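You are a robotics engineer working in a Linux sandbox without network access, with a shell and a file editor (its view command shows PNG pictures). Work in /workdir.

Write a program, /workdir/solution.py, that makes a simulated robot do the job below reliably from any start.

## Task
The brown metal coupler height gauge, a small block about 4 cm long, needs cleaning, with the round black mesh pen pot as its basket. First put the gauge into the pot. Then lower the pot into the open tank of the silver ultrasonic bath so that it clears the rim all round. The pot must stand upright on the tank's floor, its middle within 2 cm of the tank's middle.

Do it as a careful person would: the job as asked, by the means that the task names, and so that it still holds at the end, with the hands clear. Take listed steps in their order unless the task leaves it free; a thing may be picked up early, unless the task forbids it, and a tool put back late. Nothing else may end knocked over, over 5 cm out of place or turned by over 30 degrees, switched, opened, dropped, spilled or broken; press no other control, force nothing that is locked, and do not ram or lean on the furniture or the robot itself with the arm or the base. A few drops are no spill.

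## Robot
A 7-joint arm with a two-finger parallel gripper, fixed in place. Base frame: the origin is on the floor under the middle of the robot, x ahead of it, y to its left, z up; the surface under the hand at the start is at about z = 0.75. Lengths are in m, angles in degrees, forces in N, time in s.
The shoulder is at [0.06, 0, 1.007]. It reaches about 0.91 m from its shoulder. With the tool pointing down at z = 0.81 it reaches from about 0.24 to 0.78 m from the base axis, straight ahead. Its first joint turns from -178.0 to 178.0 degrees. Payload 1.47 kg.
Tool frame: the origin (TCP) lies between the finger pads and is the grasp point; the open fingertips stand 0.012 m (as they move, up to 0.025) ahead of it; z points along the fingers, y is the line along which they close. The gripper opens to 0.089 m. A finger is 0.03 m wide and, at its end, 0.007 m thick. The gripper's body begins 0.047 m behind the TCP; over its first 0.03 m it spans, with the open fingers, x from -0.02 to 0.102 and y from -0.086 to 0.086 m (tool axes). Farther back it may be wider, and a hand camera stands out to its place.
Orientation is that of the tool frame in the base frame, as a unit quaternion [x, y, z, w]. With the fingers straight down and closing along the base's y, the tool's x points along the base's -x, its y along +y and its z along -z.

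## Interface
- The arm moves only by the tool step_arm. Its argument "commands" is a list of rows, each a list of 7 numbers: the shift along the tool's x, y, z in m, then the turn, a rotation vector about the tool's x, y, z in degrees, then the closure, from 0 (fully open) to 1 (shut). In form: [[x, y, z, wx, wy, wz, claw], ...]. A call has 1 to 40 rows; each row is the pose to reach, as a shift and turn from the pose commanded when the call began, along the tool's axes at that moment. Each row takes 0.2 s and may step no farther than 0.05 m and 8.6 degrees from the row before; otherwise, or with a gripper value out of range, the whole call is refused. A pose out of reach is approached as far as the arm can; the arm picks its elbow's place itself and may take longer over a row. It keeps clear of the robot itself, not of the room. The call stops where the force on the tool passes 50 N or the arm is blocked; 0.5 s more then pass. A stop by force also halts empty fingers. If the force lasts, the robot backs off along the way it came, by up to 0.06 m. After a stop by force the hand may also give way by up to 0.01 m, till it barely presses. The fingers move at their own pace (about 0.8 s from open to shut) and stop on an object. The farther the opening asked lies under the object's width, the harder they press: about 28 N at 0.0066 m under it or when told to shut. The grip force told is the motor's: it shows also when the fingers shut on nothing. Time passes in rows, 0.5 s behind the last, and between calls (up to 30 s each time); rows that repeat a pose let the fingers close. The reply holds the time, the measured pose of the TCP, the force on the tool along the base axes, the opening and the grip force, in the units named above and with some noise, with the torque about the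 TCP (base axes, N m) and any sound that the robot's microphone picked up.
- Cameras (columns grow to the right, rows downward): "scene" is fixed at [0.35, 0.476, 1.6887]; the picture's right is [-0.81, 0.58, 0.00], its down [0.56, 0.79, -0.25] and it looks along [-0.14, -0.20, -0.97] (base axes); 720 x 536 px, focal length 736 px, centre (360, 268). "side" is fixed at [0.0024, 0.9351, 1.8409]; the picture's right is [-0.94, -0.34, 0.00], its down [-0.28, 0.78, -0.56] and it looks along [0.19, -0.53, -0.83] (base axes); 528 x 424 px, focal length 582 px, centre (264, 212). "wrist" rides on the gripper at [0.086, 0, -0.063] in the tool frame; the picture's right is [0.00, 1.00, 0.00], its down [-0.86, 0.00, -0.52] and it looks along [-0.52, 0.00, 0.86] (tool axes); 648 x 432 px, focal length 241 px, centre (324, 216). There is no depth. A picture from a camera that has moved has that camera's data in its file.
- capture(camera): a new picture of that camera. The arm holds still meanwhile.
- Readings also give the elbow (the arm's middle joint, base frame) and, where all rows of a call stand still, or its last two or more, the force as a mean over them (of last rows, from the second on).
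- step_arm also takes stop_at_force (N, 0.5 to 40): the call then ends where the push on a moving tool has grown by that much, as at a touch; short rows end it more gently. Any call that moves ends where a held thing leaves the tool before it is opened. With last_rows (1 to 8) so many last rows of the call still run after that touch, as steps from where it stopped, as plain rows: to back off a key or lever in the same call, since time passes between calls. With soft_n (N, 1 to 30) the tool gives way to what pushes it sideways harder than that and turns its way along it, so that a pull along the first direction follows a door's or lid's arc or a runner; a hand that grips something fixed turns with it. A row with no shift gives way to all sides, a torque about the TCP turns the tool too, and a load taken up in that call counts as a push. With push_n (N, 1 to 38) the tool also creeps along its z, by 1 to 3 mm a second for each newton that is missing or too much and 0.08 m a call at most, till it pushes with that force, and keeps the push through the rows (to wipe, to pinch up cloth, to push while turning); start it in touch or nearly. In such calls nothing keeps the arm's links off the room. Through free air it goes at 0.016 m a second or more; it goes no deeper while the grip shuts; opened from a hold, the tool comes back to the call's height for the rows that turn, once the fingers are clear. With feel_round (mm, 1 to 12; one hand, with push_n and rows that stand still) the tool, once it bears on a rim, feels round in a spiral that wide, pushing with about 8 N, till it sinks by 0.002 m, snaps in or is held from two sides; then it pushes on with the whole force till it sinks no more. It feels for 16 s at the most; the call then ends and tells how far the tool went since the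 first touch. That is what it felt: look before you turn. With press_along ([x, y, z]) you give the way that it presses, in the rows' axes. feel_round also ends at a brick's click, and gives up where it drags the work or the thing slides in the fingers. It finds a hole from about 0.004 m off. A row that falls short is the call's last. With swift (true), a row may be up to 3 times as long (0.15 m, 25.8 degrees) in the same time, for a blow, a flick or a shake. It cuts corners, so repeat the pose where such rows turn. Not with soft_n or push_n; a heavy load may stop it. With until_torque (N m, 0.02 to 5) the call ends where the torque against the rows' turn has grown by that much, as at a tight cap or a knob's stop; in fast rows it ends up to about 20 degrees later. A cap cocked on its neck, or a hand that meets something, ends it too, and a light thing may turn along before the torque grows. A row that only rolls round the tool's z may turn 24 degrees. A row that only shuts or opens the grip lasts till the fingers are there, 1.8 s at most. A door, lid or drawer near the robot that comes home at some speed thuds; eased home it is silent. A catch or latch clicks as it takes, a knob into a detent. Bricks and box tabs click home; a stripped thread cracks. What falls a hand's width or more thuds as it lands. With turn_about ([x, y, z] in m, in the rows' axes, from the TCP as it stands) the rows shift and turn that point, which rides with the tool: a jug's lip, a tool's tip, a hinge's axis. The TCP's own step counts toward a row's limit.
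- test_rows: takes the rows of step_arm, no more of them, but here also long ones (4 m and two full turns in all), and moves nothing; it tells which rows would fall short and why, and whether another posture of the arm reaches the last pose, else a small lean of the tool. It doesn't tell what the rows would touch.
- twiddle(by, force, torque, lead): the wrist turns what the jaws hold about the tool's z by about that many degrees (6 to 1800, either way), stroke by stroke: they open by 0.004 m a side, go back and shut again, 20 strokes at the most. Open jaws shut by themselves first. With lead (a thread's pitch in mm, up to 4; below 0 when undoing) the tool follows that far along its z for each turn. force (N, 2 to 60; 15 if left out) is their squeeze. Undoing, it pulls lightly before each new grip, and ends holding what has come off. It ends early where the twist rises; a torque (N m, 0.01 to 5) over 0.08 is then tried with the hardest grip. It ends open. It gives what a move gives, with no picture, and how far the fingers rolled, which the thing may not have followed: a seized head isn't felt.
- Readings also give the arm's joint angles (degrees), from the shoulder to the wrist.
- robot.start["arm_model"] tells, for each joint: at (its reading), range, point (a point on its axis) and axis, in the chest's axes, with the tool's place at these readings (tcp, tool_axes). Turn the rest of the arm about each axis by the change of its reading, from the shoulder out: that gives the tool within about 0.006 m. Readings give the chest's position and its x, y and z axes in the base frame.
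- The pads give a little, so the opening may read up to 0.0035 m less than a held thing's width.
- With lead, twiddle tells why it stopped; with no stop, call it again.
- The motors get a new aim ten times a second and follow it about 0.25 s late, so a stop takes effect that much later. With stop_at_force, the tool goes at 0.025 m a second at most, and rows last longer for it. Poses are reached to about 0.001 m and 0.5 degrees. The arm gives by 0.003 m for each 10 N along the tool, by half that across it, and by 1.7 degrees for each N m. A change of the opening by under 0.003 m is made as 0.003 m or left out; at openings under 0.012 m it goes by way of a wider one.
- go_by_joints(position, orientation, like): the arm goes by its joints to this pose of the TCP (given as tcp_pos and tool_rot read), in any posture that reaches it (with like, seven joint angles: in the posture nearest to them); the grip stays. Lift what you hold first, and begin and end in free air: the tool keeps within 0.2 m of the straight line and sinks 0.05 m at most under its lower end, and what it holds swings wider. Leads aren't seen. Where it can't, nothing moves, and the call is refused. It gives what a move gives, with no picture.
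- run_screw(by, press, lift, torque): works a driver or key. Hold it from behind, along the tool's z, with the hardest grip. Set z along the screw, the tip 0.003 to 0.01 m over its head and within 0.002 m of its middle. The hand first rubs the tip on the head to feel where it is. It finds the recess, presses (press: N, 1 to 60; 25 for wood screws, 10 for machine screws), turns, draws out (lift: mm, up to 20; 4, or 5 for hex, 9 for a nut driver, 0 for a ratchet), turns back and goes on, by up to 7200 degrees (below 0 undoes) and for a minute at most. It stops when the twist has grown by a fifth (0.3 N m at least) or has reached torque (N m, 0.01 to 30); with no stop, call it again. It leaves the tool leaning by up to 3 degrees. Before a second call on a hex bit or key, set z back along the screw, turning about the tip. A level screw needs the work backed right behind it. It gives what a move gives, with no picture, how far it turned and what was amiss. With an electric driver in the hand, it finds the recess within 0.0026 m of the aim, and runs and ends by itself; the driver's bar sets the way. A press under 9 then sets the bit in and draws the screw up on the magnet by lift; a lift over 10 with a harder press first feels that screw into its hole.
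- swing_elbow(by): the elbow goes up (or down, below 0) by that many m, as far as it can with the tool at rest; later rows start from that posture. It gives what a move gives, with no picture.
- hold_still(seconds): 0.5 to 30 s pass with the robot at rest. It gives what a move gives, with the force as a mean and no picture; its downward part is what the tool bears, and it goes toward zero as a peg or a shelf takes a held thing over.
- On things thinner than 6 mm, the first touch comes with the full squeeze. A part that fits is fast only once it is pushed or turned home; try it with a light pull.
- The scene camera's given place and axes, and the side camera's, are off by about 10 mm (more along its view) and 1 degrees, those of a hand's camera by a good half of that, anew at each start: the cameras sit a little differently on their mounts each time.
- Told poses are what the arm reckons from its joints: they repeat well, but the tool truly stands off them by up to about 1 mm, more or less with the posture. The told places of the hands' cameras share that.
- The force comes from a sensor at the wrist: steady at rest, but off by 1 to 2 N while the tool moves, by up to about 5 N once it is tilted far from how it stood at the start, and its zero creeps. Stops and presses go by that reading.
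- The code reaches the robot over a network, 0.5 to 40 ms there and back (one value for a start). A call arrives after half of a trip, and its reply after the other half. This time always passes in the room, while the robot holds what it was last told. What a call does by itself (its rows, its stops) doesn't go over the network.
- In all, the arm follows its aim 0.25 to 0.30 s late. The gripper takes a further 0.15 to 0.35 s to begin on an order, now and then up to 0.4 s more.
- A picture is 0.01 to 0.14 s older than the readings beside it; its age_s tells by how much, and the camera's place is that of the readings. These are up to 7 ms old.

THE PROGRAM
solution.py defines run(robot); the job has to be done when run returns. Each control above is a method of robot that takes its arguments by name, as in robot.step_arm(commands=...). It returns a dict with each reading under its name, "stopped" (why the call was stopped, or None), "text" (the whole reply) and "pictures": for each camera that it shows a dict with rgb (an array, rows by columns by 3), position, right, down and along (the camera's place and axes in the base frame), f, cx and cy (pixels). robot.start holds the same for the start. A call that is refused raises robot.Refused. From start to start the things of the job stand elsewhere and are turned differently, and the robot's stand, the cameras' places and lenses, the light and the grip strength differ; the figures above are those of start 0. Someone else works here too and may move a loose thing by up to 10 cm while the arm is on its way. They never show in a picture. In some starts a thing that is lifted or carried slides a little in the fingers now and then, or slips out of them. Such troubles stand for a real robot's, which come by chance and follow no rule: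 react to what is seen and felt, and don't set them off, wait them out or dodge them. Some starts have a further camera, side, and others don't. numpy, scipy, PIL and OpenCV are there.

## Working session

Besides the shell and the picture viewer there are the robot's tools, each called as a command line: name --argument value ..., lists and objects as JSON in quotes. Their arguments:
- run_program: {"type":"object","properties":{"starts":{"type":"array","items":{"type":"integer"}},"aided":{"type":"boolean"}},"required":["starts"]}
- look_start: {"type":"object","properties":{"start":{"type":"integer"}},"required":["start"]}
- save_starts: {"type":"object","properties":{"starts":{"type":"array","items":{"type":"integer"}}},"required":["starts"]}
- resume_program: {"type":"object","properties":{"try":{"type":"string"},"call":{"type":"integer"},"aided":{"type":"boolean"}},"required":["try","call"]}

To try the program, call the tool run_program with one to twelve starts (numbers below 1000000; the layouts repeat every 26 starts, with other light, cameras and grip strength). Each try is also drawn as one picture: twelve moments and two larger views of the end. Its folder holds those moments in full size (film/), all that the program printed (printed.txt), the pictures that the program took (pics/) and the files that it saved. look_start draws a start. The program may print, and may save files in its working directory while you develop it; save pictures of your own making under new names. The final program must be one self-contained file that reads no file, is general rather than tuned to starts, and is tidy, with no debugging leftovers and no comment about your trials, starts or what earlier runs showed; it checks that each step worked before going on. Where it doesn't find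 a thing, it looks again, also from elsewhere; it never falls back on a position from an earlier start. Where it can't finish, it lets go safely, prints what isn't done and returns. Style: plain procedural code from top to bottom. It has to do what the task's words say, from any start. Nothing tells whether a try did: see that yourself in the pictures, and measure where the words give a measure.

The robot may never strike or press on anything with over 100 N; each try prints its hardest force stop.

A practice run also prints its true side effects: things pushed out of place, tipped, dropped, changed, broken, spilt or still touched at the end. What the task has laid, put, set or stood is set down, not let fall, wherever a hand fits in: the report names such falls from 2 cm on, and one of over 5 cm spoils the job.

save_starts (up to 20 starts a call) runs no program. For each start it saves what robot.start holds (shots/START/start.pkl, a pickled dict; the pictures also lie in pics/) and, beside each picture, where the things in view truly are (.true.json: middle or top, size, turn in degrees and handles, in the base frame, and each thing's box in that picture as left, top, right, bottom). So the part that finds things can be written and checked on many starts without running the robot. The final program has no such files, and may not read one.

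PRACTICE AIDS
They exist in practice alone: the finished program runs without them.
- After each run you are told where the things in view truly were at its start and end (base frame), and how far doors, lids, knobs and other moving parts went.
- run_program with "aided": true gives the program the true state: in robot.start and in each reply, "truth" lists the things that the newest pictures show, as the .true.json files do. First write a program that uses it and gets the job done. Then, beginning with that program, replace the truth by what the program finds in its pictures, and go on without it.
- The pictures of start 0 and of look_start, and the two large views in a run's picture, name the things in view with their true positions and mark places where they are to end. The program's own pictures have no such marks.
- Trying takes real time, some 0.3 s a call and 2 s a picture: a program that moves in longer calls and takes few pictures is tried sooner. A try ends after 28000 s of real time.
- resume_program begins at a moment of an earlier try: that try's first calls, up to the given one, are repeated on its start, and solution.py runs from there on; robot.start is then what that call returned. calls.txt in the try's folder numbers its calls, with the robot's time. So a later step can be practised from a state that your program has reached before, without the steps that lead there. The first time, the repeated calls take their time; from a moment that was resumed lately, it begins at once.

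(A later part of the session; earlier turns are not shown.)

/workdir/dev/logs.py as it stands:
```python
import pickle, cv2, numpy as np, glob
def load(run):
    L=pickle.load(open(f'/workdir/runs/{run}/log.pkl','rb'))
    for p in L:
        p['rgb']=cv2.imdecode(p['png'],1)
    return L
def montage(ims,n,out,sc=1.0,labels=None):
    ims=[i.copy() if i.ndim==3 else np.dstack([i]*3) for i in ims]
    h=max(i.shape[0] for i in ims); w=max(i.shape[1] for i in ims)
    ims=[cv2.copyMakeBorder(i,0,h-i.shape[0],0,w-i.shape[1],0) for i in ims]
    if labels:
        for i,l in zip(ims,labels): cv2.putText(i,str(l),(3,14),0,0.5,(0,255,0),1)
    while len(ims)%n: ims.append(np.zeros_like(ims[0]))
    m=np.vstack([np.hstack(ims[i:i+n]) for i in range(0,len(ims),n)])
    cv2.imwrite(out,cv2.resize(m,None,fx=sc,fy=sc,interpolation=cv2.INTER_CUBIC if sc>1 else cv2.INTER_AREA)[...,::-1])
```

```bash
cd /workdir; cat dev/a_motion.py
```

```text
"""Put the height gauge into the mesh pot, then stand the pot in the tank of the ultrasonic bath.

A pose is an array [x, y, z, yaw, lean_x, lean_y]: the TCP, the hand's turn about the vertical
(0: fingers closing along y, camera on the -x side) and how far the fingers point towards +x and +y.
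The bath is (x, y, yaw), its own x running across the tank, away from its front panel; the gauge is
(x, y, yaw) and the pot (x, y, height of its foot). All of them are found with the hand's camera.
"""
import cv2
import numpy as np
from scipy.optimize import least_squares
from scipy.spatial.transform import Rotation

TABLE = 0.75
BATH_HALF, TANK_HALF = np.array([0.088, 0.135]), np.array([0.060, 0.107])
BATH_TOP, TANK_FLOOR = TABLE + 0.18, TABLE + 0.06
POT_RADIUS, POT_HEIGHT = 0.040, 0.098
SHOULDER, STRETCH = np.array([0.06, 0.0, 1.007]), 0.640
FULL_OPENING, WIDE_OPENING, NARROW_OPENING = 0.0887, 0.052, 0.034
LENS = np.array([[0.086, 0.0, -0.063]])
GAUGE_IN_HAND = np.array([[x, y, 0.032] for x in (-0.022, 0.0, 0.022) for y in (-0.02, 0.0, 0.02)])
SAFE_HEIGHT = TABLE + 0.32

# The bench lies ahead and to the left of the robot. A survey pose is its offset from the bench's
# middle, its height, the hand's turn from the arm's bearing and its pitch.
BENCH = np.array([0.33, 0.52])
SURVEY = [(-0.07, -0.10, 1.10, 64, 0), (-0.03, -0.06, 1.10, 27, -10), (0.04, -0.10, 1.12, 54, -18),
          (-0.04, 0.04, 1.09, 138, -15), (-0.01, -0.06, 1.12, 170, -10), (-0.06, -0.08, 1.10, 234, 0)]
SURVEY_SHIFTS = [(0.0, 0.0), (0.0, 0.07), (0.0, -0.12), (-0.14, 0.03)]
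ROUNDS = 16

state = {}


# ---------------------------------------------------------------- geometry

def turn2(yaw):
    c, s = np.cos(np.radians(yaw)), np.sin(np.radians(yaw))
    return np.array([[c, -s], [s, c]])


def rotation(pose):
    """The tool's orientation for one pose or an array of poses."""
    yaw, lean_x, lean_y = np.radians(np.asarray(pose)[..., 3:]).T
    zero = np.zeros_like(yaw)
    return (Rotation.from_rotvec(np.stack([lean_y, -lean_x, zero], -1))
            * Rotation.from_rotvec(np.stack([zero, zero, yaw], -1)) * Rotation.from_quat([0, 1, 0, 0]))


def bearing(place):
    return np.degrees(np.arctan2(place[1] - SHOULDER[1], place[0] - SHOULDER[0]))


def make_pose(place, yaw, pitch=0.0, roll=0.0):
    """Pitch leans the fingers away from the camera, roll along their closing line.
    The yaw is wound into the range of the last joint."""
    top = bearing(place)
    return np.array([*place, top - (top - yaw) % 360, *(turn2(yaw) @ [pitch, roll])])


def raised(pose, by):
    return pose + np.array([0, 0, by, 0, 0, 0])


def in_reach(pose):
    axis = rotation(pose).apply([0, 0, 1])
    wrist = pose[:3] - 0.247 * axis - SHOULDER
    along = wrist @ axis
    return np.hypot(np.linalg.norm(wrist - along * axis) - 0.076, along) <= STRETCH


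def wrist_is_free(pose):
    return 20 <= bearing(pose) - pose[3] <= 340


def leaned_into_reach(pose):
    """The pose, with the fingers pointed outwards as far as it takes to reach it."""
    pose = np.array(pose, float)
    for _ in range(60):
        if in_reach(pose):
            break
        pose[4:] += turn2(bearing(pose)) @ [0.5, 0]
    return pose


def link_angle(opening):
    return np.arccos((opening / 2 - 0.009) / 0.055)


def tip_ahead(opening):
    return 0.055 * np.sin(link_angle(opening)) - 0.030


def hand_boxes(opening):
    """The hand as boxes (x0, x1, y0, y1, z0, z1) in the tool frame; the camera's three come last."""
    half, tip = opening / 2, tip_ahead(opening)
    angle = link_angle(opening) - np.radians(27.5)
    knuckle_y, knuckle_z = 0.035 + 0.055 * np.cos(angle), 0.055 * np.sin(angle) - 0.091
    finger = [(-0.016, 0.016, half, half + 0.007, tip - 0.010, tip),
              (-0.016, 0.016, half, half + 0.014, tip - 0.040, tip - 0.010),
              (-0.015, 0.015, half, half + 0.024, tip - 0.072, tip - 0.040),
              (-0.008, 0.008, half + 0.02, half + 0.036, tip - 0.072, tip - 0.050),
              (-0.008, 0.008, 0.045, knuckle_y, knuckle_z - 0.020, knuckle_z + 0.010)]
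    return (finger + [(a, b, -d, -c, e, f) for a, b, c, d, e, f in finger]
            + [(-0.028, 0.028, -0.052, 0.052, -0.080, -0.047), (-0.037, 0.037, -0.050, 0.050, -0.180, -0.080),
               (-0.056, -0.030, -0.018, 0.018, -0.123, -0.083),
               (0.035, 0.080, -0.006, 0.006, -0.125, -0.085), (0.074, 0.101, -0.015, 0.015, -0.098, -0.064),
               (0.101, 0.110, -0.015, 0.015, -0.092, -0.076)])


def box_points(box, spacing):
    """Points on the edges of a box."""
    axes = [np.linspace(a, b, 2 + int((b - a) / spacing)) for a, b in zip(box[::2], box[1::2])]
    grid = np.stack(np.meshgrid(*axes, indexing="ij"), -1).reshape(-1, 3)
    on_face = np.isclose(grid, box[::2]) | np.isclose(grid, box[1::2])
    return grid[on_face.sum(1) >= 2]


def circle(radius, z, count):
    angle = np.arange(count) * 2 * np.pi / count
    return np.stack([radius * np.cos(angle), radius * np.sin(angle), np.full(count, z)], -1)


def hand_points(opening):
    wrist = circle(0.115, -0.21, 24)
    return np.vstack([box_points(box, 0.012) for box in hand_boxes(opening)] + [wrist])


def placed(points, poses):
    """Tool-frame points in the base frame, for each of the poses."""
    poses = np.atleast_2d(poses)
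    return points @ rotation(poses).as_matrix().transpose(0, 2, 1) + poses[:, None, :3]


def outside_rectangle(local, half):
    over = np.abs(local) - half
    return np.linalg.norm(np.maximum(over, 0), axis=-1) + np.minimum(over.max(-1), 0)


def outside_prism(beside, above):
    return np.hypot(np.maximum(beside, 0), np.maximum(above, 0)) + np.minimum(np.maximum(beside, above), 0)


def in_bath_frame(xy):
    return (np.asarray(xy) - state["bath"][:2]) @ turn2(state["bath"][2])


def clearance(points, with_pot=True):
    """The least distance from each set of points to the bath, its controls, the wall behind it, bottle and pot."""
    xy, z, bath = points[..., :2], points[..., 2], state["bath"]
    local = in_bath_frame(xy)
    casing = np.maximum(outside_rectangle(local, BATH_HALF), -outside_rectangle(local, TANK_HALF))
    gap = np.minimum(outside_prism(casing, z - BATH_TOP), bath[0] + 0.17 - xy[..., 0])
    posts = [(bath[:2] + turn2(bath[2]) @ [-0.094, -0.034], 0.014, TABLE + 0.045),
             (bath[:2] + turn2(bath[2]) @ [-0.086, -0.095], 0.008, TABLE + 0.035)]
    if state["bottle"] is not None:
        posts += [(state["bottle"], 0.042, TABLE + 0.15), (state["bottle"], 0.030, TABLE + 0.215)]
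    if with_pot and state["pot"] is not None:
        posts.append((state["pot"][:2], POT_RADIUS, state["pot"][2] + POT_HEIGHT))
    for middle, radius, top in posts:
        gap = np.minimum(gap, outside_prism(np.linalg.norm(xy - middle, axis=-1) - radius, z - top))
    return gap.min(-1)


# ---------------------------------------------------------------- moving

def note(reading):
    """Keep the newest readings, and the pose that they tell."""
    measured = Rotation.from_quat(reading["tool_rot"])
    axis = measured.apply([0, 0, 1])
    lean = axis[:2] / max(np.linalg.norm(axis[:2]), 1e-9) * np.degrees(np.arccos(np.clip(-axis[2], -1, 1)))
    pose = np.array([*reading["tcp_pos"], 0, *lean])
    yaw = np.degrees((rotation(pose).inv() * measured).as_rotvec()[2]) * -1
    by_joint = bearing(pose) - 180 - reading["joint angles"][6]
    pose[3] = by_joint + (yaw - by_joint + 180) % 360 - 180
    state.update(pose=pose, opening=reading["gripper_width"], stopped=reading["stopped"])


def line(start, goal, step):
    change = np.abs(goal - start)
    count = int(max(np.linalg.norm(change[:3]) / step, (change[3] + np.linalg.norm(change[4:])) / 6)) + 1
    return [leaned_into_reach(start + (goal - start) * k / count) for k in range(1, count + 1)]


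def follow(poses, **options):
    """Go through the poses; False if a touch, a block or a lost load ended the move."""
    for first in range(0, len(poses), 24):
        part = np.array(poses[first:first + 24])
        back = rotation(state["pose"]).inv()
        rows = np.column_stack([back.apply(part[:, :3] - state["pose"][:3]),
                                np.degrees((back * rotation(part)).as_rotvec()), np.full(len(part), state["claw"])])
        note(state["robot"].step_arm(commands=np.vstack([rows, rows[-1]]).tolist(), **options))
        if state["stopped"]:
            return False
    return True


def move(goal, step=0.03):
    return follow(line(state["pose"], goal, step))


def feel_towards(goal, force=3.0):
    """Creep to the goal; False if something was touched on the way."""
    return follow(line(state["pose"], goal, 0.004), stop_at_force=force)


def set_fingers(opening):
    state["claw"] = float(np.clip(1 - opening / FULL_OPENING, 0, 1))
    note(state["robot"].step_arm(commands=[[0, 0, 0, 0, 0, 0, state["claw"]]] * 2))


def grip_width():
    """Shut the fingers and tell how wide the thing between them is."""
    set_fingers(0)
    return state["opening"]


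def rise(height):
    return move(raised(state["pose"], max(height - state["pose"][2], 0)), 0.02)


def travel(goal, load=None, lowest=0.0):
    """Go up, across at the lowest height at which hand and load are clear, and down to the goal."""
    start, points, step = state["pose"], hand_points(state["opening"]), 0.035
    if load is not None:
        points, step = np.vstack([points, load]), 0.018
    height = max(start[2], goal[2], lowest)
    while True:
        up, over = raised(start, height - start[2]), raised(goal, height - goal[2])
        room = clearance(placed(points, [up] + line(up, over, 0.012)))
        if height > SAFE_HEIGHT or room.min() >= np.clip(min(room[0], room[-1]) - 0.002, 0.004, 0.02):
            return follow(line(start, up, step) + [up] + line(up, over, step) + [over] + line(over, goal, step))
        height += 0.01


# ---------------------------------------------------------------- choosing poses

def best_pose(options, opening, low_around=None, with_pot=True):
    """Of (pose, cost) options the cheapest, counting lack of room as cost; with its clearance.
    Away from low_around the hand stays above the height of the small things on the bench."""
    options = [(pose, cost) for pose, cost in options if wrist_is_free(pose) and in_reach(pose)]
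    if not options:
        return None, -1.0
    poses, costs = np.array([pose for pose, _ in options]), np.array([cost for _, cost in options], float)
    points = placed(hand_points(opening), poses)
    room = clearance(points, with_pot)
    if low_around is not None:
        away = np.linalg.norm(points[..., :2] - low_around[:2], axis=-1)
        over_clutter = outside_prism(0.06 - away, points[..., 2] - TABLE - 0.058).min(-1)
        costs += 300 * np.maximum(-over_clutter, 0)
        room = np.minimum(room, over_clutter + 0.022)
    for failed in state["failed poses"]:
        alike = np.abs((poses[:, 3] - failed[3] + 180) % 360 - 180) < 25
        costs += 4 * alike * (np.linalg.norm(poses[:, :3] - failed[:3], axis=1) < 0.03)
    costs += (150 * np.maximum(0.016 - room, 0) + 1500 * np.maximum(0.009 - room, 0)
              + np.abs(poses[:, 3] - state["pose"][3]) / 400)
    best = np.argmin(costs)
    return poses[best], room[best]


def pose_at_gauge(gauge, yaw, pitch, roll, opening, height):
    """The pose that puts the pads beside the gauge, with their lowest corner at that height."""
    pose = make_pose([gauge[0], gauge[1], 0], yaw, pitch, roll)
    turn = rotation(pose)
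    tips = turn.apply([0, 0, tip_ahead(opening)])
    dip = 0.016 * np.sin(np.radians(abs(pitch))) + 0.008 * np.sin(np.radians(abs(roll)))
    pose[:2] += turn2(yaw) @ [0.014 * np.sin(np.radians(pitch)), 0] - tips[:2]
    pose[2] = TABLE + height + dip - tips[2]
    return pose


def narrow_grip(gauge):
    """A grip across the gauge's column, above its foot: the hand then fits deep into the pot."""
    options = [(pose_at_gauge(gauge, gauge[2] + flip + off, pitch, roll, NARROW_OPENING, 0.005),
                abs(off) / 10 + abs(pitch) / 12 + abs(roll) / 6)
               for flip in (0, 180) for off in (0, -8, 8, -16, 16)
               for pitch in (0, -6, 6, -12, 12, -18, 18) for roll in (0, -5, 5, -10, 10)]
    return best_pose(options, NARROW_OPENING, gauge)


def fetching_grip(gauge):
    """A grip from any side, to take the gauge out of a corner."""
    options = [(pose_at_gauge(gauge, gauge[2] + off, pitch, 0, WIDE_OPENING, 0.002),
                abs(np.sin(np.radians(2 * off))) / 2 + abs(pitch) / 20)
               for off in range(0, 360, 6) for pitch in range(-30, 31, 5)]
    return best_pose(options, WIDE_OPENING, gauge)


def pot_grip(pot):
    """A grip round the outside of the pot, just under its rim."""
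    options = [(make_pose(pot + [0, 0, POT_HEIGHT - 0.013], state["bath"][2] + off, pitch),
                abs(pitch) / 10 + abs(off) / 400) for off in range(-180, 180, 10) for pitch in (0, -7, 7, -14, 14)]
    return best_pose(options, FULL_OPENING, with_pot=False)


def release_pose(pot, opening):
    """As deep in the pot as the fingers go with this opening."""
    options = [(make_pose(pot + [0, 0, 0.065 + opening / 2], yaw, pitch), abs(pitch) / 5)
               for yaw in range(0, 360, 10) for pitch in (0, -8, 8)]
    return best_pose(options, opening, with_pot=False)


def viewing_pose(eye):
    """A pose that puts the camera at this place, looking down."""
    poses = [make_pose(eye, yaw, pitch) for yaw in range(0, 360, 15) for pitch in (-15, -25)]
    poses = [pose + np.pad(eye - placed(LENS, pose)[0, 0], (0, 3)) for pose in poses]
    return best_pose([(pose, np.linalg.norm(pose[4:]) / 50) for pose in poses], state["opening"])


def free_spot(grip, thing, radius, away_from):
    """The grip shifted so that the thing stands on bare table with room round it; or None."""
    options = []
    for x, y, bare in state["bare spots"]:
        room = min(clearance(np.array([[x, y, TABLE + 0.06]])), np.hypot(x - away_from[0], y - away_from[1]) - 0.02)
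        if bare >= radius:
            shift = np.array([x - thing[0], y - thing[1], 0, 0, 0, 0])
            options.append((grip + shift, 100 * max(0.11 - room, 0) + 5 * np.linalg.norm(shift) - 20 * bare))
    pose, room = best_pose(options, state["opening"] + 0.01)
    return pose if room >= 0.008 else None
```

```bash
cd /workdir; cat dev/d_task.py; cat dev/trace.py; cat build.sh
```

```text
# ---------------------------------------------------------------- looking round

def survey(middle):
    """Pictures of the bench from six sides."""
    rise(SAFE_HEIGHT)
    set_fingers(NARROW_OPENING)
    views = []
    for x, y, z, turn, pitch in SURVEY:
        place = [middle[0] + x, middle[1] + y, z]
        move(make_pose(place, bearing(place) - turn, pitch), 0.04)
        views.append(look())
    return views


def locate(wanted):
    """Survey the bench, from elsewhere if need be, until the bath, the pot and the wanted thing are found."""
    for shift in SURVEY_SHIFTS:
        middle = BENCH + shift
        views = survey(middle)
        if not state["mount"].any():
            calibrate(views)
        state.update(bath=find_bath(views, middle, 0.3), pot=None, gauge=None)
        if state["bath"] is None:
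            continue
        state["pot"] = find_pot(views, middle, 0.3)
        if state["pot"] is None:
            state["pot"] = find_pot(views, state["bath"], 0.075, TANK_FLOOR)
        if state["pot"] is None:
            continue
        places, colours = table_map(views, middle, 0.3)
        state.update({"bottle": find_bottle(views, middle), "gauge": find_gauge(views, places, colours),
                      "bare spots": bare_spots(places, colours)})
        if state[wanted] is not None:
            return True
    return False


def look_into_pot():
    """Find the pot anew from straight above; that view, or None if the pot is not there."""
    for _ in range(3):
        pot = state["pot"]
        pose, room = viewing_pose(pot + [0, 0, POT_HEIGHT + 0.18])
        if room < 0.005 or not travel(pose):
            break
        view = look()
        state["pot"] = find_pot([view], pot, 0.11, pot[2])
        if state["pot"] is None:
            break
        if np.linalg.norm(state["pot"] - pot) < 0.012:
            return view
    state["pot"] = None
    return None


def pot_is_still_there():
    """Look from close by; the pot's place is refined, or forgotten if it has gone."""
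    pot, seen = state["pot"], find_pot([look()], state["pot"], 0.012, state["pot"][2])
    state["pot"] = (pot + seen) / 2 if seen is not None and np.linalg.norm(seen - pot) < 0.007 else None
    return state["pot"] is not None


# ---------------------------------------------------------------- handling

def lower_to(pose, slack):
    """Creep down to the pose. Where something is met more than the slack above it, go back up and tell so."""
    start = state["pose"]
    if feel_towards(pose) or state["pose"][2] < pose[2] + slack:
        return True
    state["failed poses"].append(pose)
    move(start, 0.01)
    return False


def set_down(pose, load, opening):
    """Carry the load to the pose and lower it until it stands; False if it is still held."""
    if travel(raised(pose, 0.03), load, lowest=pose[2] + 0.06 * (load is GAUGE_IN_HAND)):
        if feel_towards(raised(pose, -0.012)) or state["pose"][2] > pose[2] + 0.022:
            rise(pose[2] + 0.03)
        else:
            set_fingers(opening)
            rise(pose[2] + 0.06)
            return True
    return grip_width() < 0.004


def take_gauge(pose, opening):
    """Grip the gauge at this pose; False if it has gone or is not between the fingers."""
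    set_fingers(opening)
    if not (travel(raised(pose, 0.11)) and gauge_is_still_there(look(), state["gauge"])
            and lower_to(raised(pose, 0.045), 0.002) and gauge_is_still_there(look(), state["gauge"])
            and lower_to(pose, 0.004)):
        return False
    if grip_width() > 0.005:
        return True
    state["failed poses"].append(pose)
    set_fingers(opening)
    return False


def release_in_pot():
    """Lower the held gauge into the pot as far as the hand fits and let go; False if it is still held."""
    opening = state["opening"] + 0.007
    pose, room = release_pose(state["pot"], opening)
    if room > 0.003 and travel(raised(pose, 0.07), GAUGE_IN_HAND) and pot_is_still_there():
        pose[:2] = state["pot"][:2]
        if lower_to(pose, 0.01):
            set_fingers(opening)
            rise(pose[2] + 0.025)
            set_fingers(NARROW_OPENING + 0.01)
            rise(pose[2] + 0.08)
            return True
    return grip_width() < 0.004


def put_gauge_in_pot():
    """One step towards having the gauge in the pot. From a tight corner it is first brought into the open."""
    gauge, opening = state["gauge"], NARROW_OPENING
    pose, room = narrow_grip(gauge)
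    if room < 0.008:
        opening = WIDE_OPENING
        pose, room = fetching_grip(gauge)
    if room < 0.005:
        move_pot_aside(gauge)
    elif take_gauge(pose, opening):
        if opening == WIDE_OPENING or state["opening"] > 0.026:
            spot = free_spot(pose, gauge, 0.03, state["pot"])
            let_go = spot is not None and set_down(spot, GAUGE_IN_HAND, opening)
        else:
            let_go = release_in_pot()
        if not let_go:
            put_back(pose, GAUGE_IN_HAND, opening)


def take_pot():
    """Grip the pot; the grip's pose and the pot's outline in the tool frame, or None."""
    pose, room = pot_grip(state["pot"])
    if room < 0.003:
        return None
    set_fingers(FULL_OPENING)
    if not (travel(raised(pose, 0.06)) and pot_is_still_there()):
        return None
    pose[:2] = state["pot"][:2]
    if not lower_to(pose, 0.004):
        return None
    if grip_width() < 0.07:
        state["failed poses"].append(pose)
        set_fingers(FULL_OPENING)
        rise(pose[2] + 0.06)
        return None
    outline = rotation(pose).inv().apply(pot_outline(state["pot"]) - pose[:3])
    state["pot"] = None
    return pose, outline


def put_back(pose, load, opening):
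    """Set the load down where it was taken from, or else on what is under it."""
    if not set_down(pose, load, opening):
        feel_towards(raised(state["pose"], pose[2] - 0.01 - state["pose"][2]))
        set_fingers(opening)


def move_pot_aside(gauge):
    """Stand the pot on bare table away from the gauge."""
    held = take_pot()
    if held is not None:
        pose, outline = held
        spot = free_spot(pose, pose, 0.045, gauge)
        if spot is None or not set_down(spot, outline, FULL_OPENING):
            put_back(pose, outline, FULL_OPENING)


def lower_pot_into_tank():
    """One try at standing the pot in the middle of the tank, with the fingers along the tank's length."""
    foot = state["pot"][2]
    held = take_pot()
    if held is None:
        return
    pose, outline = held

    def in_tank():
        x, y, yaw = state["bath"]
        return make_pose([x, y, pose[2] - foot + TANK_FLOOR], yaw, (pose[4:] @ turn2(pose[3]))[0])

    ready = foot == TANK_FLOOR
    for _ in range(0 if ready else 3):
        if not travel(raised(in_tank(), BATH_TOP - TANK_FLOOR + 0.035), outline):
            break
        view = look()
        blank_out(view["free"], view, placed(outline, state["pose"])[0])
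        bath = find_bath([view], state["bath"], 0.12)
        if bath is None:
            break
        ready, state["bath"] = np.linalg.norm(bath[:2] - state["bath"][:2]) < 0.01, bath
        if ready:
            break
    if ready and set_down(in_tank(), outline, FULL_OPENING):
        state["pot"] = np.array([*state["bath"][:2], TANK_FLOOR])
    elif grip_width() > 0.004:
        put_back(pose, outline, FULL_OPENING)


def do_job():
    """Look into the pot and take the step that is due, until all is done; what is amiss, or None."""
    for _ in range(ROUNDS):
        if state["pot"] is None and not locate("pot"):
            return "the bath or the upright pot was not found"
        view = look_into_pot()
        if view is None:
            continue
        state["loaded"] = pot_holds_gauge(view, state["pot"])
        if not state["loaded"]:
            if state["gauge"] is None and not locate("gauge"):
                return "the gauge was not found"
            put_gauge_in_pot()
            state["gauge"] = None
        elif state["pot"][2] == TANK_FLOOR and np.linalg.norm(in_bath_frame(state["pot"][:2])) < 0.012:
            return None
        else:
            lower_pot_into_tank()
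    return "too many tries failed"


def run(robot):
    state.update({"robot": robot, "claw": 0.0, "mount": np.zeros(6), "bath": None, "bottle": None, "pot": None,
                  "gauge": None, "loaded": False, "bare spots": [], "failed poses": []})
    note(robot.start)
    amiss = do_job()
    if amiss is None:
        print("Done: the gauge is in the pot, and the pot stands in the middle of the tank.")
        return
    rise(SAFE_HEIGHT)
    left = "the pot does not stand in the tank's middle" if state["loaded"] else "the gauge is not in the pot in the tank"
    print(f"Not done: {left}; {amiss}.")


# ---- development tracing (not part of the final program)
import pickle, time
LOG=[]; TR={}; TXT=open('trace.txt','w')
def say(*a): print(*a,file=TXT,flush=True)
def fmt(x):
    if isinstance(x,np.ndarray): return str(np.round(x,3).tolist()) if x.size<8 else '[..]'
    if isinstance(x,(float,np.floating)): return '%.3f'%x
    if isinstance(x,tuple): return '('+','.join(fmt(y) for y in x)+')'
    if isinstance(x,(dict,list)): return '{..}'
    return str(x)
STACK=[]
def wrap(name):
    f=globals()[name]
    def g(*a,**k):
        STACK.append(name); r=f(*a,**k); STACK.pop()
        say('  '*len(STACK)+name,fmt(r),'| t%.0f'%state.get('t',0),fmt(state['pose']),state['opening'],(state['stopped'] or '')[:60])
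        return r
    globals()[name]=g
for n in 'locate look_into_pot pot_is_still_there lower_to set_down take_gauge release_in_pot put_gauge_in_pot take_pot put_back move_pot_aside lower_pot_into_tank find_bath find_pot find_gauge find_bottle gauge_is_still_there pot_holds_gauge narrow_grip fetching_grip pot_grip release_pose free_spot travel grip_width'.split(): wrap(n)
_note=note
def note(r):
    _note(r); state['t']=r['time_s']
    if r['stopped']: say('   STOP',r['stopped'][:100],fmt(state['pose']),r['ft_force'])
    if r['stopped'] and 'left' in r['stopped']: print('slip at',fmt(state['pose']),STACK[:1])
    if 'thud' in r['text']: say('   THUD')
def look():
    r=state['robot'].capture(camera='wrist')
    for t in r.get('truth') or []: TR[t['name']]=t
    p=dict(r['pictures']['wrist']); v=make_view(p); rgb=p.pop('rgb')
    p.update(tag='survey' if STACK[-1]=='locate' else STACK[-1],png=cv2.imencode('.png',rgb)[1],pose=state['pose'].copy(),opening=state['opening'],truth={k:dict(x) for k,x in TR.items()},belief={k:state[k] for k in ('bath','pot','gauge','bottle')})
    LOG.append(p); pickle.dump(LOG,open('log.pkl','wb'))
    if TR and p['tag']!='survey':
        g=TR.get('brown height gauge',{}); q=TR.get('pen pot',{}); say('      truth g',g.get('centre'),g.get('yaw'),g.get('tilt'),'p',q.get('centre'),q.get('tilt'))
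    return v
#!/bin/sh
cd /workdir
cat dev/a_motion.py dev/b_camera.py dev/c_find.py dev/d_task.py $@ > solution.py && python -c "import ast;ast.parse(open('solution.py').read())" && wc -l solution.py
```

```bash
cd /workdir; cat dev/b_camera.py dev/c_find.py; cat dev/lib.py
```

```text
# ---------------------------------------------------------------- the hand's camera

def camera(view, mount=None):
    """The camera's place and axes, corrected for how it truly sits on its mount."""
    mount = state["mount"] if mount is None else mount
    return view["place"] + mount[:3] @ view["axes"], Rotation.from_rotvec(mount[3:]).as_matrix() @ view["axes"]


def project(view, points, mount=None):
    place, axes = camera(view, mount)
    local = (np.asarray(points) - place) @ axes.T
    return view["f"] * local[..., :2] / np.maximum(local[..., 2:], 0.004) + view["centre"]


def rays(view, pixels, mount=None):
    local = np.column_stack([(pixels - view["centre"]) / view["f"], np.ones(len(pixels))])
    return local / np.linalg.norm(local, axis=1, keepdims=True) @ camera(view, mount)[1]


def sample(image, pixels):
    """The image's values at these pixels, zero outside it."""
    flat = np.clip(pixels.reshape(-1, 2), -9, 9999).astype(np.float32)
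    grid = np.resize(flat, (len(flat) // 1024 + 1, 1024, 2))
    values = cv2.remap(image, grid, None, cv2.INTER_LINEAR)
    return values.reshape(-1, *image.shape[2:])[:len(flat)].reshape(pixels.shape[:-1] + image.shape[2:])


def blank_out(mask, view, points):
    outline = cv2.convexHull(np.clip(project(view, points), -9999, 9999).astype(np.float32))
    cv2.fillConvexPoly(mask, np.round(outline).astype(np.int32), 0)


def make_view(picture):
    """A picture with its camera, its tones (lightness, warmth) and a mask of what the hand leaves free."""
    rgb = np.asarray(picture["rgb"], np.float32)
    logs = np.log(cv2.GaussianBlur(rgb, (0, 0), 0.7) + 15)
    view = dict(rgb=rgb, tones=np.dstack([logs.mean(2), 1.5 * (logs[..., 0] - logs[..., 2])]),
                place=np.array(picture["position"]), f=picture["f"],
                axes=np.array([picture[name] for name in ("right", "down", "along")]),
                centre=np.array([picture["cx"], picture["cy"]]) - 0.5)
    free = np.ones(rgb.shape[:2], np.float32)
    for box in hand_boxes(state["opening"])[:-3]:
        blank_out(free, view, placed(box_points(box, 1), state["pose"])[0])
    view["free"] = cv2.erode(free, np.ones((17, 17)))
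    return view


def look():
    return make_view(state["robot"].capture(camera="wrist")["pictures"]["wrist"])


def meeting_height(view_a, pixels_a, view_b, pixels_b):
    """The height at which the rays to matched spots pass nearest to one another."""
    ray_a, ray_b = rays(view_a, pixels_a), rays(view_b, pixels_b)
    normal = np.cross(ray_b, np.cross(ray_a, ray_b))
    reach = normal @ (view_b["place"] - view_a["place"]) / ((normal * ray_a).sum(1) + 1e-12)
    return view_a["place"][2] + reach * ray_a[:, 2]


def matched_pixels(views):
    """For each pair of views, the pixels that show the same spots."""
    sift, found = cv2.SIFT_create(1500, contrastThreshold=0.015), []
    for view in views:
        grey = cv2.normalize(np.log(view["rgb"].mean(2) + 12), None, 0, 255, cv2.NORM_MINMAX, cv2.CV_8U)
        spots, looks = sift.detectAndCompute(grey, view["free"].astype(np.uint8))
        found.append((np.array([spot.pt for spot in spots]) - 0.25, looks))
    pairs = []
    for a in range(len(views)):
        for b in range(a):
            best = [(m.queryIdx, m.trainIdx) for m, n in cv2.BFMatcher().knnMatch(found[a][1], found[b][1], k=2)
                    if m.distance < 0.75 * n.distance]
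            if best:
                first, second = np.array(best).T
                pair = views[a], found[a][0][first], views[b], found[b][0][second]
                good = (np.abs(ray_misses([pair], np.zeros(6))) < 20) & (np.abs(meeting_height(*pair) - TABLE) < 0.1)
                pairs.append((pair[0], pair[1][good], pair[2], pair[3][good]))
    return pairs


def ray_misses(pairs, mount):
    """By how many pixels the two rays to each matched spot miss one another."""
    misses = []
    for view_a, pixels_a, view_b, pixels_b in pairs:
        ray_a, ray_b = rays(view_a, pixels_a, mount), rays(view_b, pixels_b, mount)
        base = camera(view_b, mount)[0] - camera(view_a, mount)[0]
        across_a, across_b = np.cross(base, ray_a), np.cross(base, ray_b)
        misses.append(view_a["f"] * (across_a * ray_b).sum(1) / np.sqrt((across_a ** 2 + across_b ** 2).sum(1)))
    return np.concatenate(misses)


def calibrate(views):
    """Find the camera's seat on its mount at which the views agree best."""
    pairs, spread = matched_pixels(views), np.array([0.006] * 3 + [0.012] * 3)
    mount = np.zeros(6)
    for scale in (3.0, 1.0, 0.4):
        mount = least_squares(lambda m: np.concatenate([ray_misses(pairs, m), 0.2 * m / spread]), mount,
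                              loss="cauchy", f_scale=scale, x_scale=spread).x
    state["mount"] = mount


# ---------------------------------------------------------------- finding things

def laid_out(points, guesses):
    """A thing's points in the base frame, for each guess (x, y, yaw) at its place."""
    guesses = np.atleast_2d(guesses)
    turns = Rotation.from_rotvec(np.radians(guesses[:, 2:]) * [0, 0, 1]).as_matrix()
    return points @ turns.transpose(0, 2, 1) + guesses[:, None] * [1, 1, 0]


def ring_edge(radius, z, count, x=0.0):
    """An edge is a pair: points on it, and level unit vectors across it."""
    return circle(radius, z, count) + [x, 0, 0], circle(1, 0, count)


def straight_edges(lines, count):
    """Edges (x0, y0, x1, y1, z) and their mirror images in y; the vectors point to their right."""
    points, across = [], []
    for x0, y0, x1, y1, z in lines:
        right = np.array([y1 - y0, x0 - x1, 0]) / np.hypot(x1 - x0, y1 - y0)
        for mirror in ([1, 1, 1], [1, -1, 1]):
            points.append(np.linspace([x0, y0, z], [x1, y1, z], count) * mirror)
            across.append(np.tile(right * mirror, (count, 1)))
    return np.vstack(points), np.vstack(across)


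def probe(views, points, offsets, guesses, measure):
    """For each guess, the mean over all views of a measure of the tones round each of the points."""
    places = laid_out(np.vstack([points + offset for offset in offsets]), guesses)
    total, seen = 0, 0.15 * len(points)
    for view in views:
        pixels = project(view, places)
        free = np.min(np.split(sample(view["free"], pixels), len(offsets), axis=1), 0)
        total = total + (free * measure(*np.split(sample(view["tones"], pixels), len(offsets), axis=1))).sum(1)
        seen = seen + free.sum(1)
    return total / seen


def lighter_outside(views, edge, gap, guesses):
    """From -1 to 1, how surely the side that the edge's vectors point to is the lighter one."""
    return probe(views, edge[0], [gap * edge[1], -gap * edge[1]], guesses,
                 lambda outside, inside: np.tanh((outside - inside)[..., 0] / 0.35))


def edge_shows(views, edge, gap, guesses):
    """From 0 to 1, by how much more the tones change across the edge than along it."""
    def change(first, second):
        return np.tanh(np.linalg.norm(first - second, axis=-1) / 0.3)

    across, along = gap * edge[1], gap * np.cross(edge[1], [0, 0, 1])
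    return np.maximum(probe(views, edge[0], [across, -across, along, -along], guesses,
                            lambda a, b, c, d: change(a, b) - change(c, d)), 0)


def search(score, middle, steps, counts):
    """The best guess on a grid round the middle, and its score."""
    axes = [at + step * np.arange(-count, count + 1) for at, step, count in zip(middle, steps, counts)]
    guesses = np.stack(np.meshgrid(*axes), -1).reshape(-1, 3)
    scores = np.concatenate([score(part) for part in np.array_split(guesses, len(guesses) // 2000 + 1)])
    return guesses[scores.argmax()], scores.max()


def find_bath(views, near, within):
    """The bath's place, by its light rim round the dark tank; or None."""
    def score(gap, count):
        x, y = TANK_HALF
        edge = straight_edges([(x, 0.1 * y, x, 0.85 * y, BATH_TOP), (-x, 0.85 * y, -x, 0.1 * y, BATH_TOP),
                               (0.75 * x, y, -0.75 * x, y, BATH_TOP)], count)
        return lambda guesses: lighter_outside(views, edge, gap, guesses)

    count = int(within / 0.014)
    bath, _ = search(score(0.013, 3), [*near[:2], 0], (0.014, 0.014, 7), (count, count, 13))
    for gap in (0.005, 0.002):
        bath, fit = search(score(gap, 8), bath, (gap / 2, gap / 2, gap * 250), (5, 5, 4))
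    return bath if fit > 0.4 else None


def find_pot(views, near, within, foot=TABLE):
    """The upright pot's place and the height of its foot, by its base and the rim above it; or None."""
    def score(gap, count):
        top = foot + POT_HEIGHT - 0.002
        base = ring_edge(POT_RADIUS - 0.001, foot + 0.004, count)
        rim = np.hstack([ring_edge(POT_RADIUS, top, count), ring_edge(POT_RADIUS - 0.0032, top, count)])
        return lambda guesses: np.sqrt(edge_shows(views, base, gap, guesses) * edge_shows(views, rim, 0.75 * gap, guesses))

    count = int(within / 0.003)
    pot, _ = search(score(0.003, 20), [*near[:2], 0], (0.003, 0.003, 0), (count, count, 0))
    pot, fit = search(score(0.002, 60), pot, (0.0005, 0.0005, 0), (8, 8, 0))
    return np.array([*pot[:2], foot]) if fit > 0.3 else None


def pot_outline(pot):
    return np.vstack([circle(POT_RADIUS + 0.002, z, 16) for z in (0, POT_HEIGHT)]) + pot


def table_map(views, near, within, z=TABLE + 0.006):
    """The table from above, 2 mm to a cell: the cells' places and their colours, NaN where no view shows them."""
    axis = np.arange(-within, within + 0.001, 0.002)
    places = np.stack(np.meshgrid(near[0] + axis, near[1] + axis, [z], indexing="ij"), -1)[:, :, 0]
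    bath = laid_out(box_points((-0.092, 0.090, -0.137, 0.137, TABLE, BATH_TOP), 1), state["bath"])[0]
    layers = []
    for view in views:
        free, pixels = view["free"].copy(), project(view, places)
        blank_out(free, view, bath)
        blank_out(free, view, pot_outline(state["pot"]))
        layers.append(np.where(sample(free, pixels)[..., None] > 0.99, sample(view["rgb"], pixels), np.nan))
    return places, np.ma.median(np.ma.masked_invalid(layers), axis=0).filled(np.nan)


def smoothed(image, cells):
    """A blur that leaves out what is not known."""
    known = np.isfinite(image).astype(np.float32)
    blur = cv2.GaussianBlur(np.nan_to_num(image).astype(np.float32), (0, 0), cells)
    return np.where(known > 0, blur / np.maximum(cv2.GaussianBlur(known, (0, 0), cells), 1e-6), np.nan)


def island(image):
    """By how much each spot of a map stands out above nearly all of a gauge-sized ring round it."""
    padded = np.pad(smoothed(image, 1.2), 13, constant_values=np.nan)
    ring = np.array([np.roll(padded, shift, (0, 1))[13:-13, 13:-13]
                     for shift in np.round(circle(13, 0, 16)[:, :2]).astype(int)])
    high = np.sort(np.nan_to_num(ring, nan=-9), axis=0)[-3]
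    return np.where(np.isfinite(ring).sum(0) >= 8, np.nan_to_num(smoothed(image, 2.5) - high).clip(0), 0)


def olive_spots(colours):
    """For each cell of a table map, how much it looks like a small olive thing on the redder wood."""
    red, green, blue = smoothed(colours, 0.8).transpose(2, 0, 1)
    return np.sqrt(island((2 * green - red - blue) / (red + 15)) * island(-np.log(np.maximum(red - green, 0) + 8)))


def fit_gauge(views, spot, gap):
    """The gauge's place and yaw near the spot, by the edges of its foot and column and its light screw; and the fit."""
    sides = straight_edges([(-0.012, 0.011, 0.006, 0.011, TABLE + 0.003), (-0.010, 0.005, 0.010, 0.005, TABLE + 0.011),
                            (0.010, 0.005, 0.019, 0.005, TABLE + 0.002)], 7)
    ends = straight_edges([(x, 0.0065, x, 0.010, TABLE + 0.003) for x in (-0.014, 0.008)], 2)
    edges, screw = np.hstack([sides, ends]), ring_edge(0.0028, TABLE + 0.0125, 8, x=-0.0105)

    def score(guesses):
        return edge_shows(views, edges, gap, guesses) - 0.3 * lighter_outside(views, screw, 1.5 * gap, guesses)

    gauge, _ = search(score, [*spot[:2], 0], (0.0015, 0.0015, 8), (6, 6, 22))
    return search(score, gauge, (0.0005, 0.0005, 1.5), (3, 3, 5))


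def find_gauge(views, places, colours):
    """The gauge's place on the table, or None."""
    olive, best, best_score = olive_spots(colours), None, 0.06
    for _ in range(6):
        spot, strength = places[np.unravel_index(olive.argmax(), olive.shape)], olive.max()
        olive[np.linalg.norm(places - spot, axis=-1) < 0.025] = 0
        gauge, fit = fit_gauge(views, spot, 0.002)
        if min(strength, 0.2) * fit > best_score:
            best, best_score = gauge, min(strength, 0.2) * fit
    return best


def gauge_is_still_there(view, gauge):
    seen, fit = fit_gauge([view], gauge, 0.0012)
    if fit > 0.45:
        return np.linalg.norm(seen[:2] - gauge[:2]) < 0.007
    places, colours = table_map([view], gauge, 0.04)
    return olive_spots(colours)[np.linalg.norm(places[..., :2] - gauge[:2], axis=-1) < 0.01].max() > 0.12


def pot_holds_gauge(view, pot):
    """Whether something warm in colour lies on the pot's black floor."""
    axis = np.arange(-0.032, 0.0325, 0.001)
    floor = np.stack(np.meshgrid(axis, axis, [0.008]), -1)[:, :, 0]
    colours = sample(view["rgb"], project(view, floor + pot))
    colours[np.linalg.norm(floor[..., :2], axis=-1) > 0.031] = np.nan
    red, _, blue = smoothed(colours, 2.5).transpose(2, 0, 1)
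    usual, warmest = np.nanpercentile((red - blue) / (red + 15), [30, 95])
    return warmest - usual > 0.08


def find_bottle(views, near):
    """The wash bottle's place, by its yellow cap; or None."""
    places, colours = table_map(views, near, 0.34, TABLE + 0.158)
    red, green, blue = colours.transpose(2, 0, 1)
    yellow = np.nan_to_num(smoothed((np.minimum(red, green) - blue) / (red + 40), 5))
    return places[np.unravel_index(yellow.argmax(), yellow.shape)][:2] if yellow.max() > 0.38 else None


def bare_spots(places, colours):
    """Spots (x, y, free radius) that look like the wood round the pot and join on to it."""
    red, green, blue = smoothed(colours, 1.5).transpose(2, 0, 1)
    looks = np.dstack([np.log(green + 15) / 8, (red - green) / (red + 15), (green - blue) / (red + 15)])
    round_pot = np.isfinite(red) & (np.abs(np.linalg.norm(places[..., :2] - state["pot"][:2], axis=-1) - 0.065) < 0.012)
    if not round_pot.any():
        return []
    bare = np.linalg.norm(looks - np.median(looks[round_pot], axis=0), axis=-1) < 0.085
    radius = 0.002 * cv2.distanceTransform(np.pad(bare, 1).astype(np.uint8), cv2.DIST_L2, 5)[1:-1, 1:-1]
    _, patches = cv2.connectedComponents((radius > 0.008).astype(np.uint8))
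    joined = np.isin(patches, patches[round_pot]) & (radius > 0.025)
    return np.dstack([places[..., :2], radius])[::6, ::6][joined[::6, ::6]]
import sys, time, pickle, glob, os
sys.path.insert(0,'/workdir/dev')
from logs import *
for _f in sorted(glob.glob('/workdir/dev/[a-d]_*.py')):
    exec(compile(open(_f).read(),_f,'exec'))
def toview(p):
    state.update(pose=p['pose'],opening=p['opening'])
    v=make_view(p); v['tag']=p['tag']; v['truth']=p['truth']; v['pose']=p['pose']; v['opening']=p['opening']
    return v
def tr(v):
    T=v['truth']; b=T['bath']; t=T['pen pot']; g=T['brown height gauge']
    return np.array([*b['top'][:2],b['yaw']+90]),np.array([*t['centre'][:2],t['foot_top_z'][0]]),np.array([*g['centre'][:2],g['yaw']])
np.set_printoptions(precision=4,suppress=True,linewidth=170)
RUNS=sorted([os.path.basename(os.path.dirname(f)) for f in glob.glob('/workdir/runs/*/log.pkl')],key=lambda r:(int(r.split('start')[1]),r))
def views(run):
    L=load(run); state['mount']=np.zeros(6)
    V=[toview(p) for p in L]
    f=f'/workdir/runs/{run}/mount.npy'
    if os.path.exists(f): state['mount']=np.load(f)
    else: calibrate(V[:6]); np.save(f,state['mount'])
    return V
def ortho(v,c,half,step,z,img,yaw=0):
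    a=np.arange(-half,half+1e-9,step); X,Y=np.meshgrid(a,a,indexing='ij')
    P=np.dstack([np.stack([X,Y],-1)@turn2(yaw).T+c[:2],np.full(X.shape,z)])
    return sample(img,project(v,P))
def show(o): return np.clip(255*(np.maximum(o,0)/220)**0.6,0,255).astype(np.uint8)
```

```bash
cd /workdir; ls runs/012_start5 runs/012_start5/film; cat runs/012_start5/calls.txt | sed -n 44,60p | cut -c1-250; cat dev/logs.py; cat cat.py
```

```text
runs/012_start5:
calls.txt
film
film.png
log.pkl
pics
printed.txt
solution.py
trace.txt

runs/012_start5/film:
00_0s.png
01_13s.png
02_30s.png
03_43s.png
04_56s.png
05_68s.png
06_90s.png
07_104s.png
08_123s.png
09_148s.png
10_169s.png
11_184s.png
44 90.5 s step_arm
45 92.7 s step_arm
46 98.3 s step_arm
47 100.0 s step_arm
48 100.1 s capture
49 104.5 s step_arm
50 105.9 s step_arm
51 107.0 s step_arm
52 108.4 s step_arm
53 109.8 s step_arm
54 115.2 s step_arm
55 115.2 s capture
56 117.5 s step_arm
57 118.9 s step_arm
58 123.3 s step_arm
59 123.3 s capture
60 125.7 s step_arm
import pickle, cv2, numpy as np, glob
def load(run):
    L=pickle.load(open(f'/workdir/runs/{run}/log.pkl','rb'))
    for p in L:
        p['rgb']=cv2.imdecode(p['png'],1)
    return L
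def montage(ims,n,out,sc=1.0,labels=None):
    ims=[i.copy() if i.ndim==3 else np.dstack([i]*3) for i in ims]
    h=max(i.shape[0] for i in ims); w=max(i.shape[1] for i in ims)
    ims=[cv2.copyMakeBorder(i,0,h-i.shape[0],0,w-i.shape[1],0) for i in ims]
    if labels:
        for i,l in zip(ims,labels): cv2.putText(i,str(l),(3,14),0,0.5,(0,255,0),1)
    while len(ims)%n: ims.append(np.zeros_like(ims[0]))
    m=np.vstack([np.hstack(ims[i:i+n]) for i in range(0,len(ims),n)])
    cv2.imwrite(out,cv2.resize(m,None,fx=sc,fy=sc,interpolation=cv2.INTER_CUBIC if sc>1 else cv2.INTER_AREA)[...,::-1])
import sys, cv2, numpy as np
out=sys.argv[1]; n=int(sys.argv[2]); sc=float(sys.argv[3])
ims=[cv2.imread(f) for f in sys.argv[4:]]
h=max(i.shape[0] for i in ims); w=max(i.shape[1] for i in ims)
ims=[cv2.copyMakeBorder(i,0,h-i.shape[0],0,w-i.shape[1],0) for i in ims]
for i,f in zip(ims,sys.argv[4:]): cv2.putText(i,f[-34:],(3,14),0,0.5,(0,255,0),1)
while len(ims)%n: ims.append(np.zeros_like(ims[0]))
m=np.vstack([np.hstack(ims[i:i+n]) for i in range(0,len(ims),n)])
cv2.imwrite(out,cv2.resize(m,None,fx=sc,fy=sc,interpolation=cv2.INTER_CUBIC if sc>1 else cv2.INTER_AREA))
```

```bash
cd /workdir; cat > dev/t_v.py <<'E'
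import sys; sys.path.insert(0,'/workdir/dev')
from logs import *
import numpy as np, cv2
ims=[]
for r in ('012_start5','012_start8','012_start15'):
    L=load(r); print(r,[p['tag'] for p in L])
    k=[i for i,p in enumerate(L) if p['tag']=='pot_is_still_there']
    k=k[-1] if r=='012_start15' else k[0]
    ims+= [L[k]['rgb'],L[k+1]['rgb']]
cv2.imwrite('/workdir/m.png',np.vstack([np.hstack(ims[i:i+2]) for i in (0,2,4)])[...,::-1])
E
python dev/t_v.py
```

```text
012_start5 ['survey', 'survey', 'survey', 'survey', 'survey', 'survey', 'look_into_pot', 'take_gauge', 'take_gauge', 'look_into_pot', 'survey', 'survey', 'survey', 'survey', 'survey', 'survey', 'take_gauge', 'take_gauge', 'pot_is_still_there', 'look_into_pot', 'survey', 'survey', 'survey', 'survey', 'survey', 'survey', 'look_into_pot', 'pot_is_still_there', 'lower_pot_into_tank', 'look_into_pot']
012_start8 ['survey', 'survey', 'survey', 'survey', 'survey', 'survey', 'look_into_pot', 'take_gauge', 'take_gauge', 'pot_is_still_there', 'look_into_pot', 'survey', 'survey', 'survey', 'survey', 'survey', 'survey', 'look_into_pot', 'survey', 'survey', 'survey', 'survey', 'survey', 'survey', 'look_into_pot', 'survey', 'survey', 'survey', 'survey', 'survey', 'survey', 'look_into_pot', 'survey', 'survey', 'survey', 'survey', 'survey', 'survey', 'look_into_pot', 'survey', 'survey', 'survey', 'survey', 'survey', 'survey', 'look_into_pot', 'survey', 'survey', 'survey', 'survey', 'survey', 'survey', 'look_into_pot', 'survey', 'survey', 'survey', 'survey', 'survey', 'survey', 'survey', 'survey', 'survey', 'survey', 'survey', 'survey', 'survey', 'survey', 'survey', 'survey', 'survey', 'survey']
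012_start15 ['survey', 'survey', 'survey', 'survey', 'survey', 'survey', 'look_into_pot', 'take_gauge', 'take_gauge', 'look_into_pot', 'survey', 'survey', 'survey', 'survey', 'survey', 'survey', 'pot_is_still_there', 'survey', 'survey', 'survey', 'survey', 'survey', 'survey', 'look_into_pot', 'take_gauge', 'take_gauge', 'look_into_pot', 'survey', 'survey', 'survey', 'survey', 'survey', 'survey', 'take_gauge', 'take_gauge', 'pot_is_still_there', 'look_into_pot', 'survey', 'survey', 'survey', 'survey', 'survey', 'survey', 'survey', 'survey', 'survey', 'survey', 'survey', 'survey', 'survey', 'survey', 'survey', 'survey', 'survey', 'survey', 'survey', 'survey', 'survey', 'survey', 'survey', 'survey']
```

View /workdir/m.png

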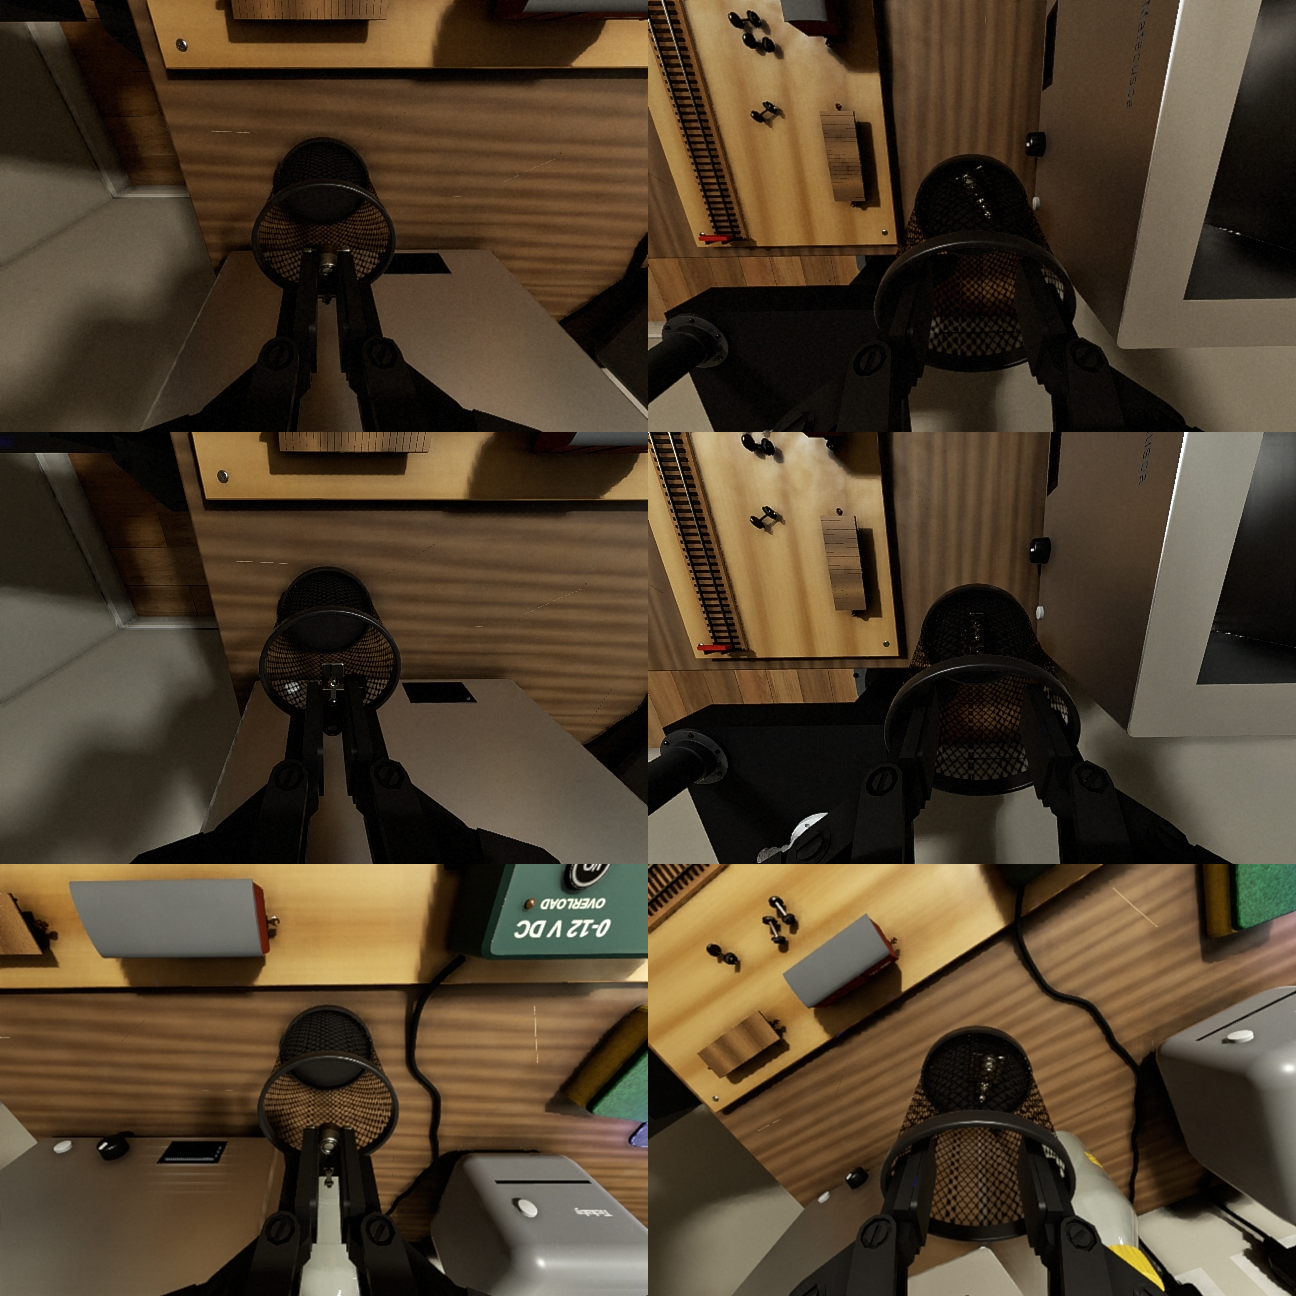

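```bash
cd /workdir; cat > dev/t_v.py <<'E'
import sys; sys.path.insert(0,'/workdir/dev')
from logs import *
L=load('012_start8')
montage([L[16]['rgb'],L[17]['rgb'],L[12]['rgb'],L[14]['rgb']],2,'/workdir/m.png')
E
python dev/t_v.py
```

```text
(no output)
```

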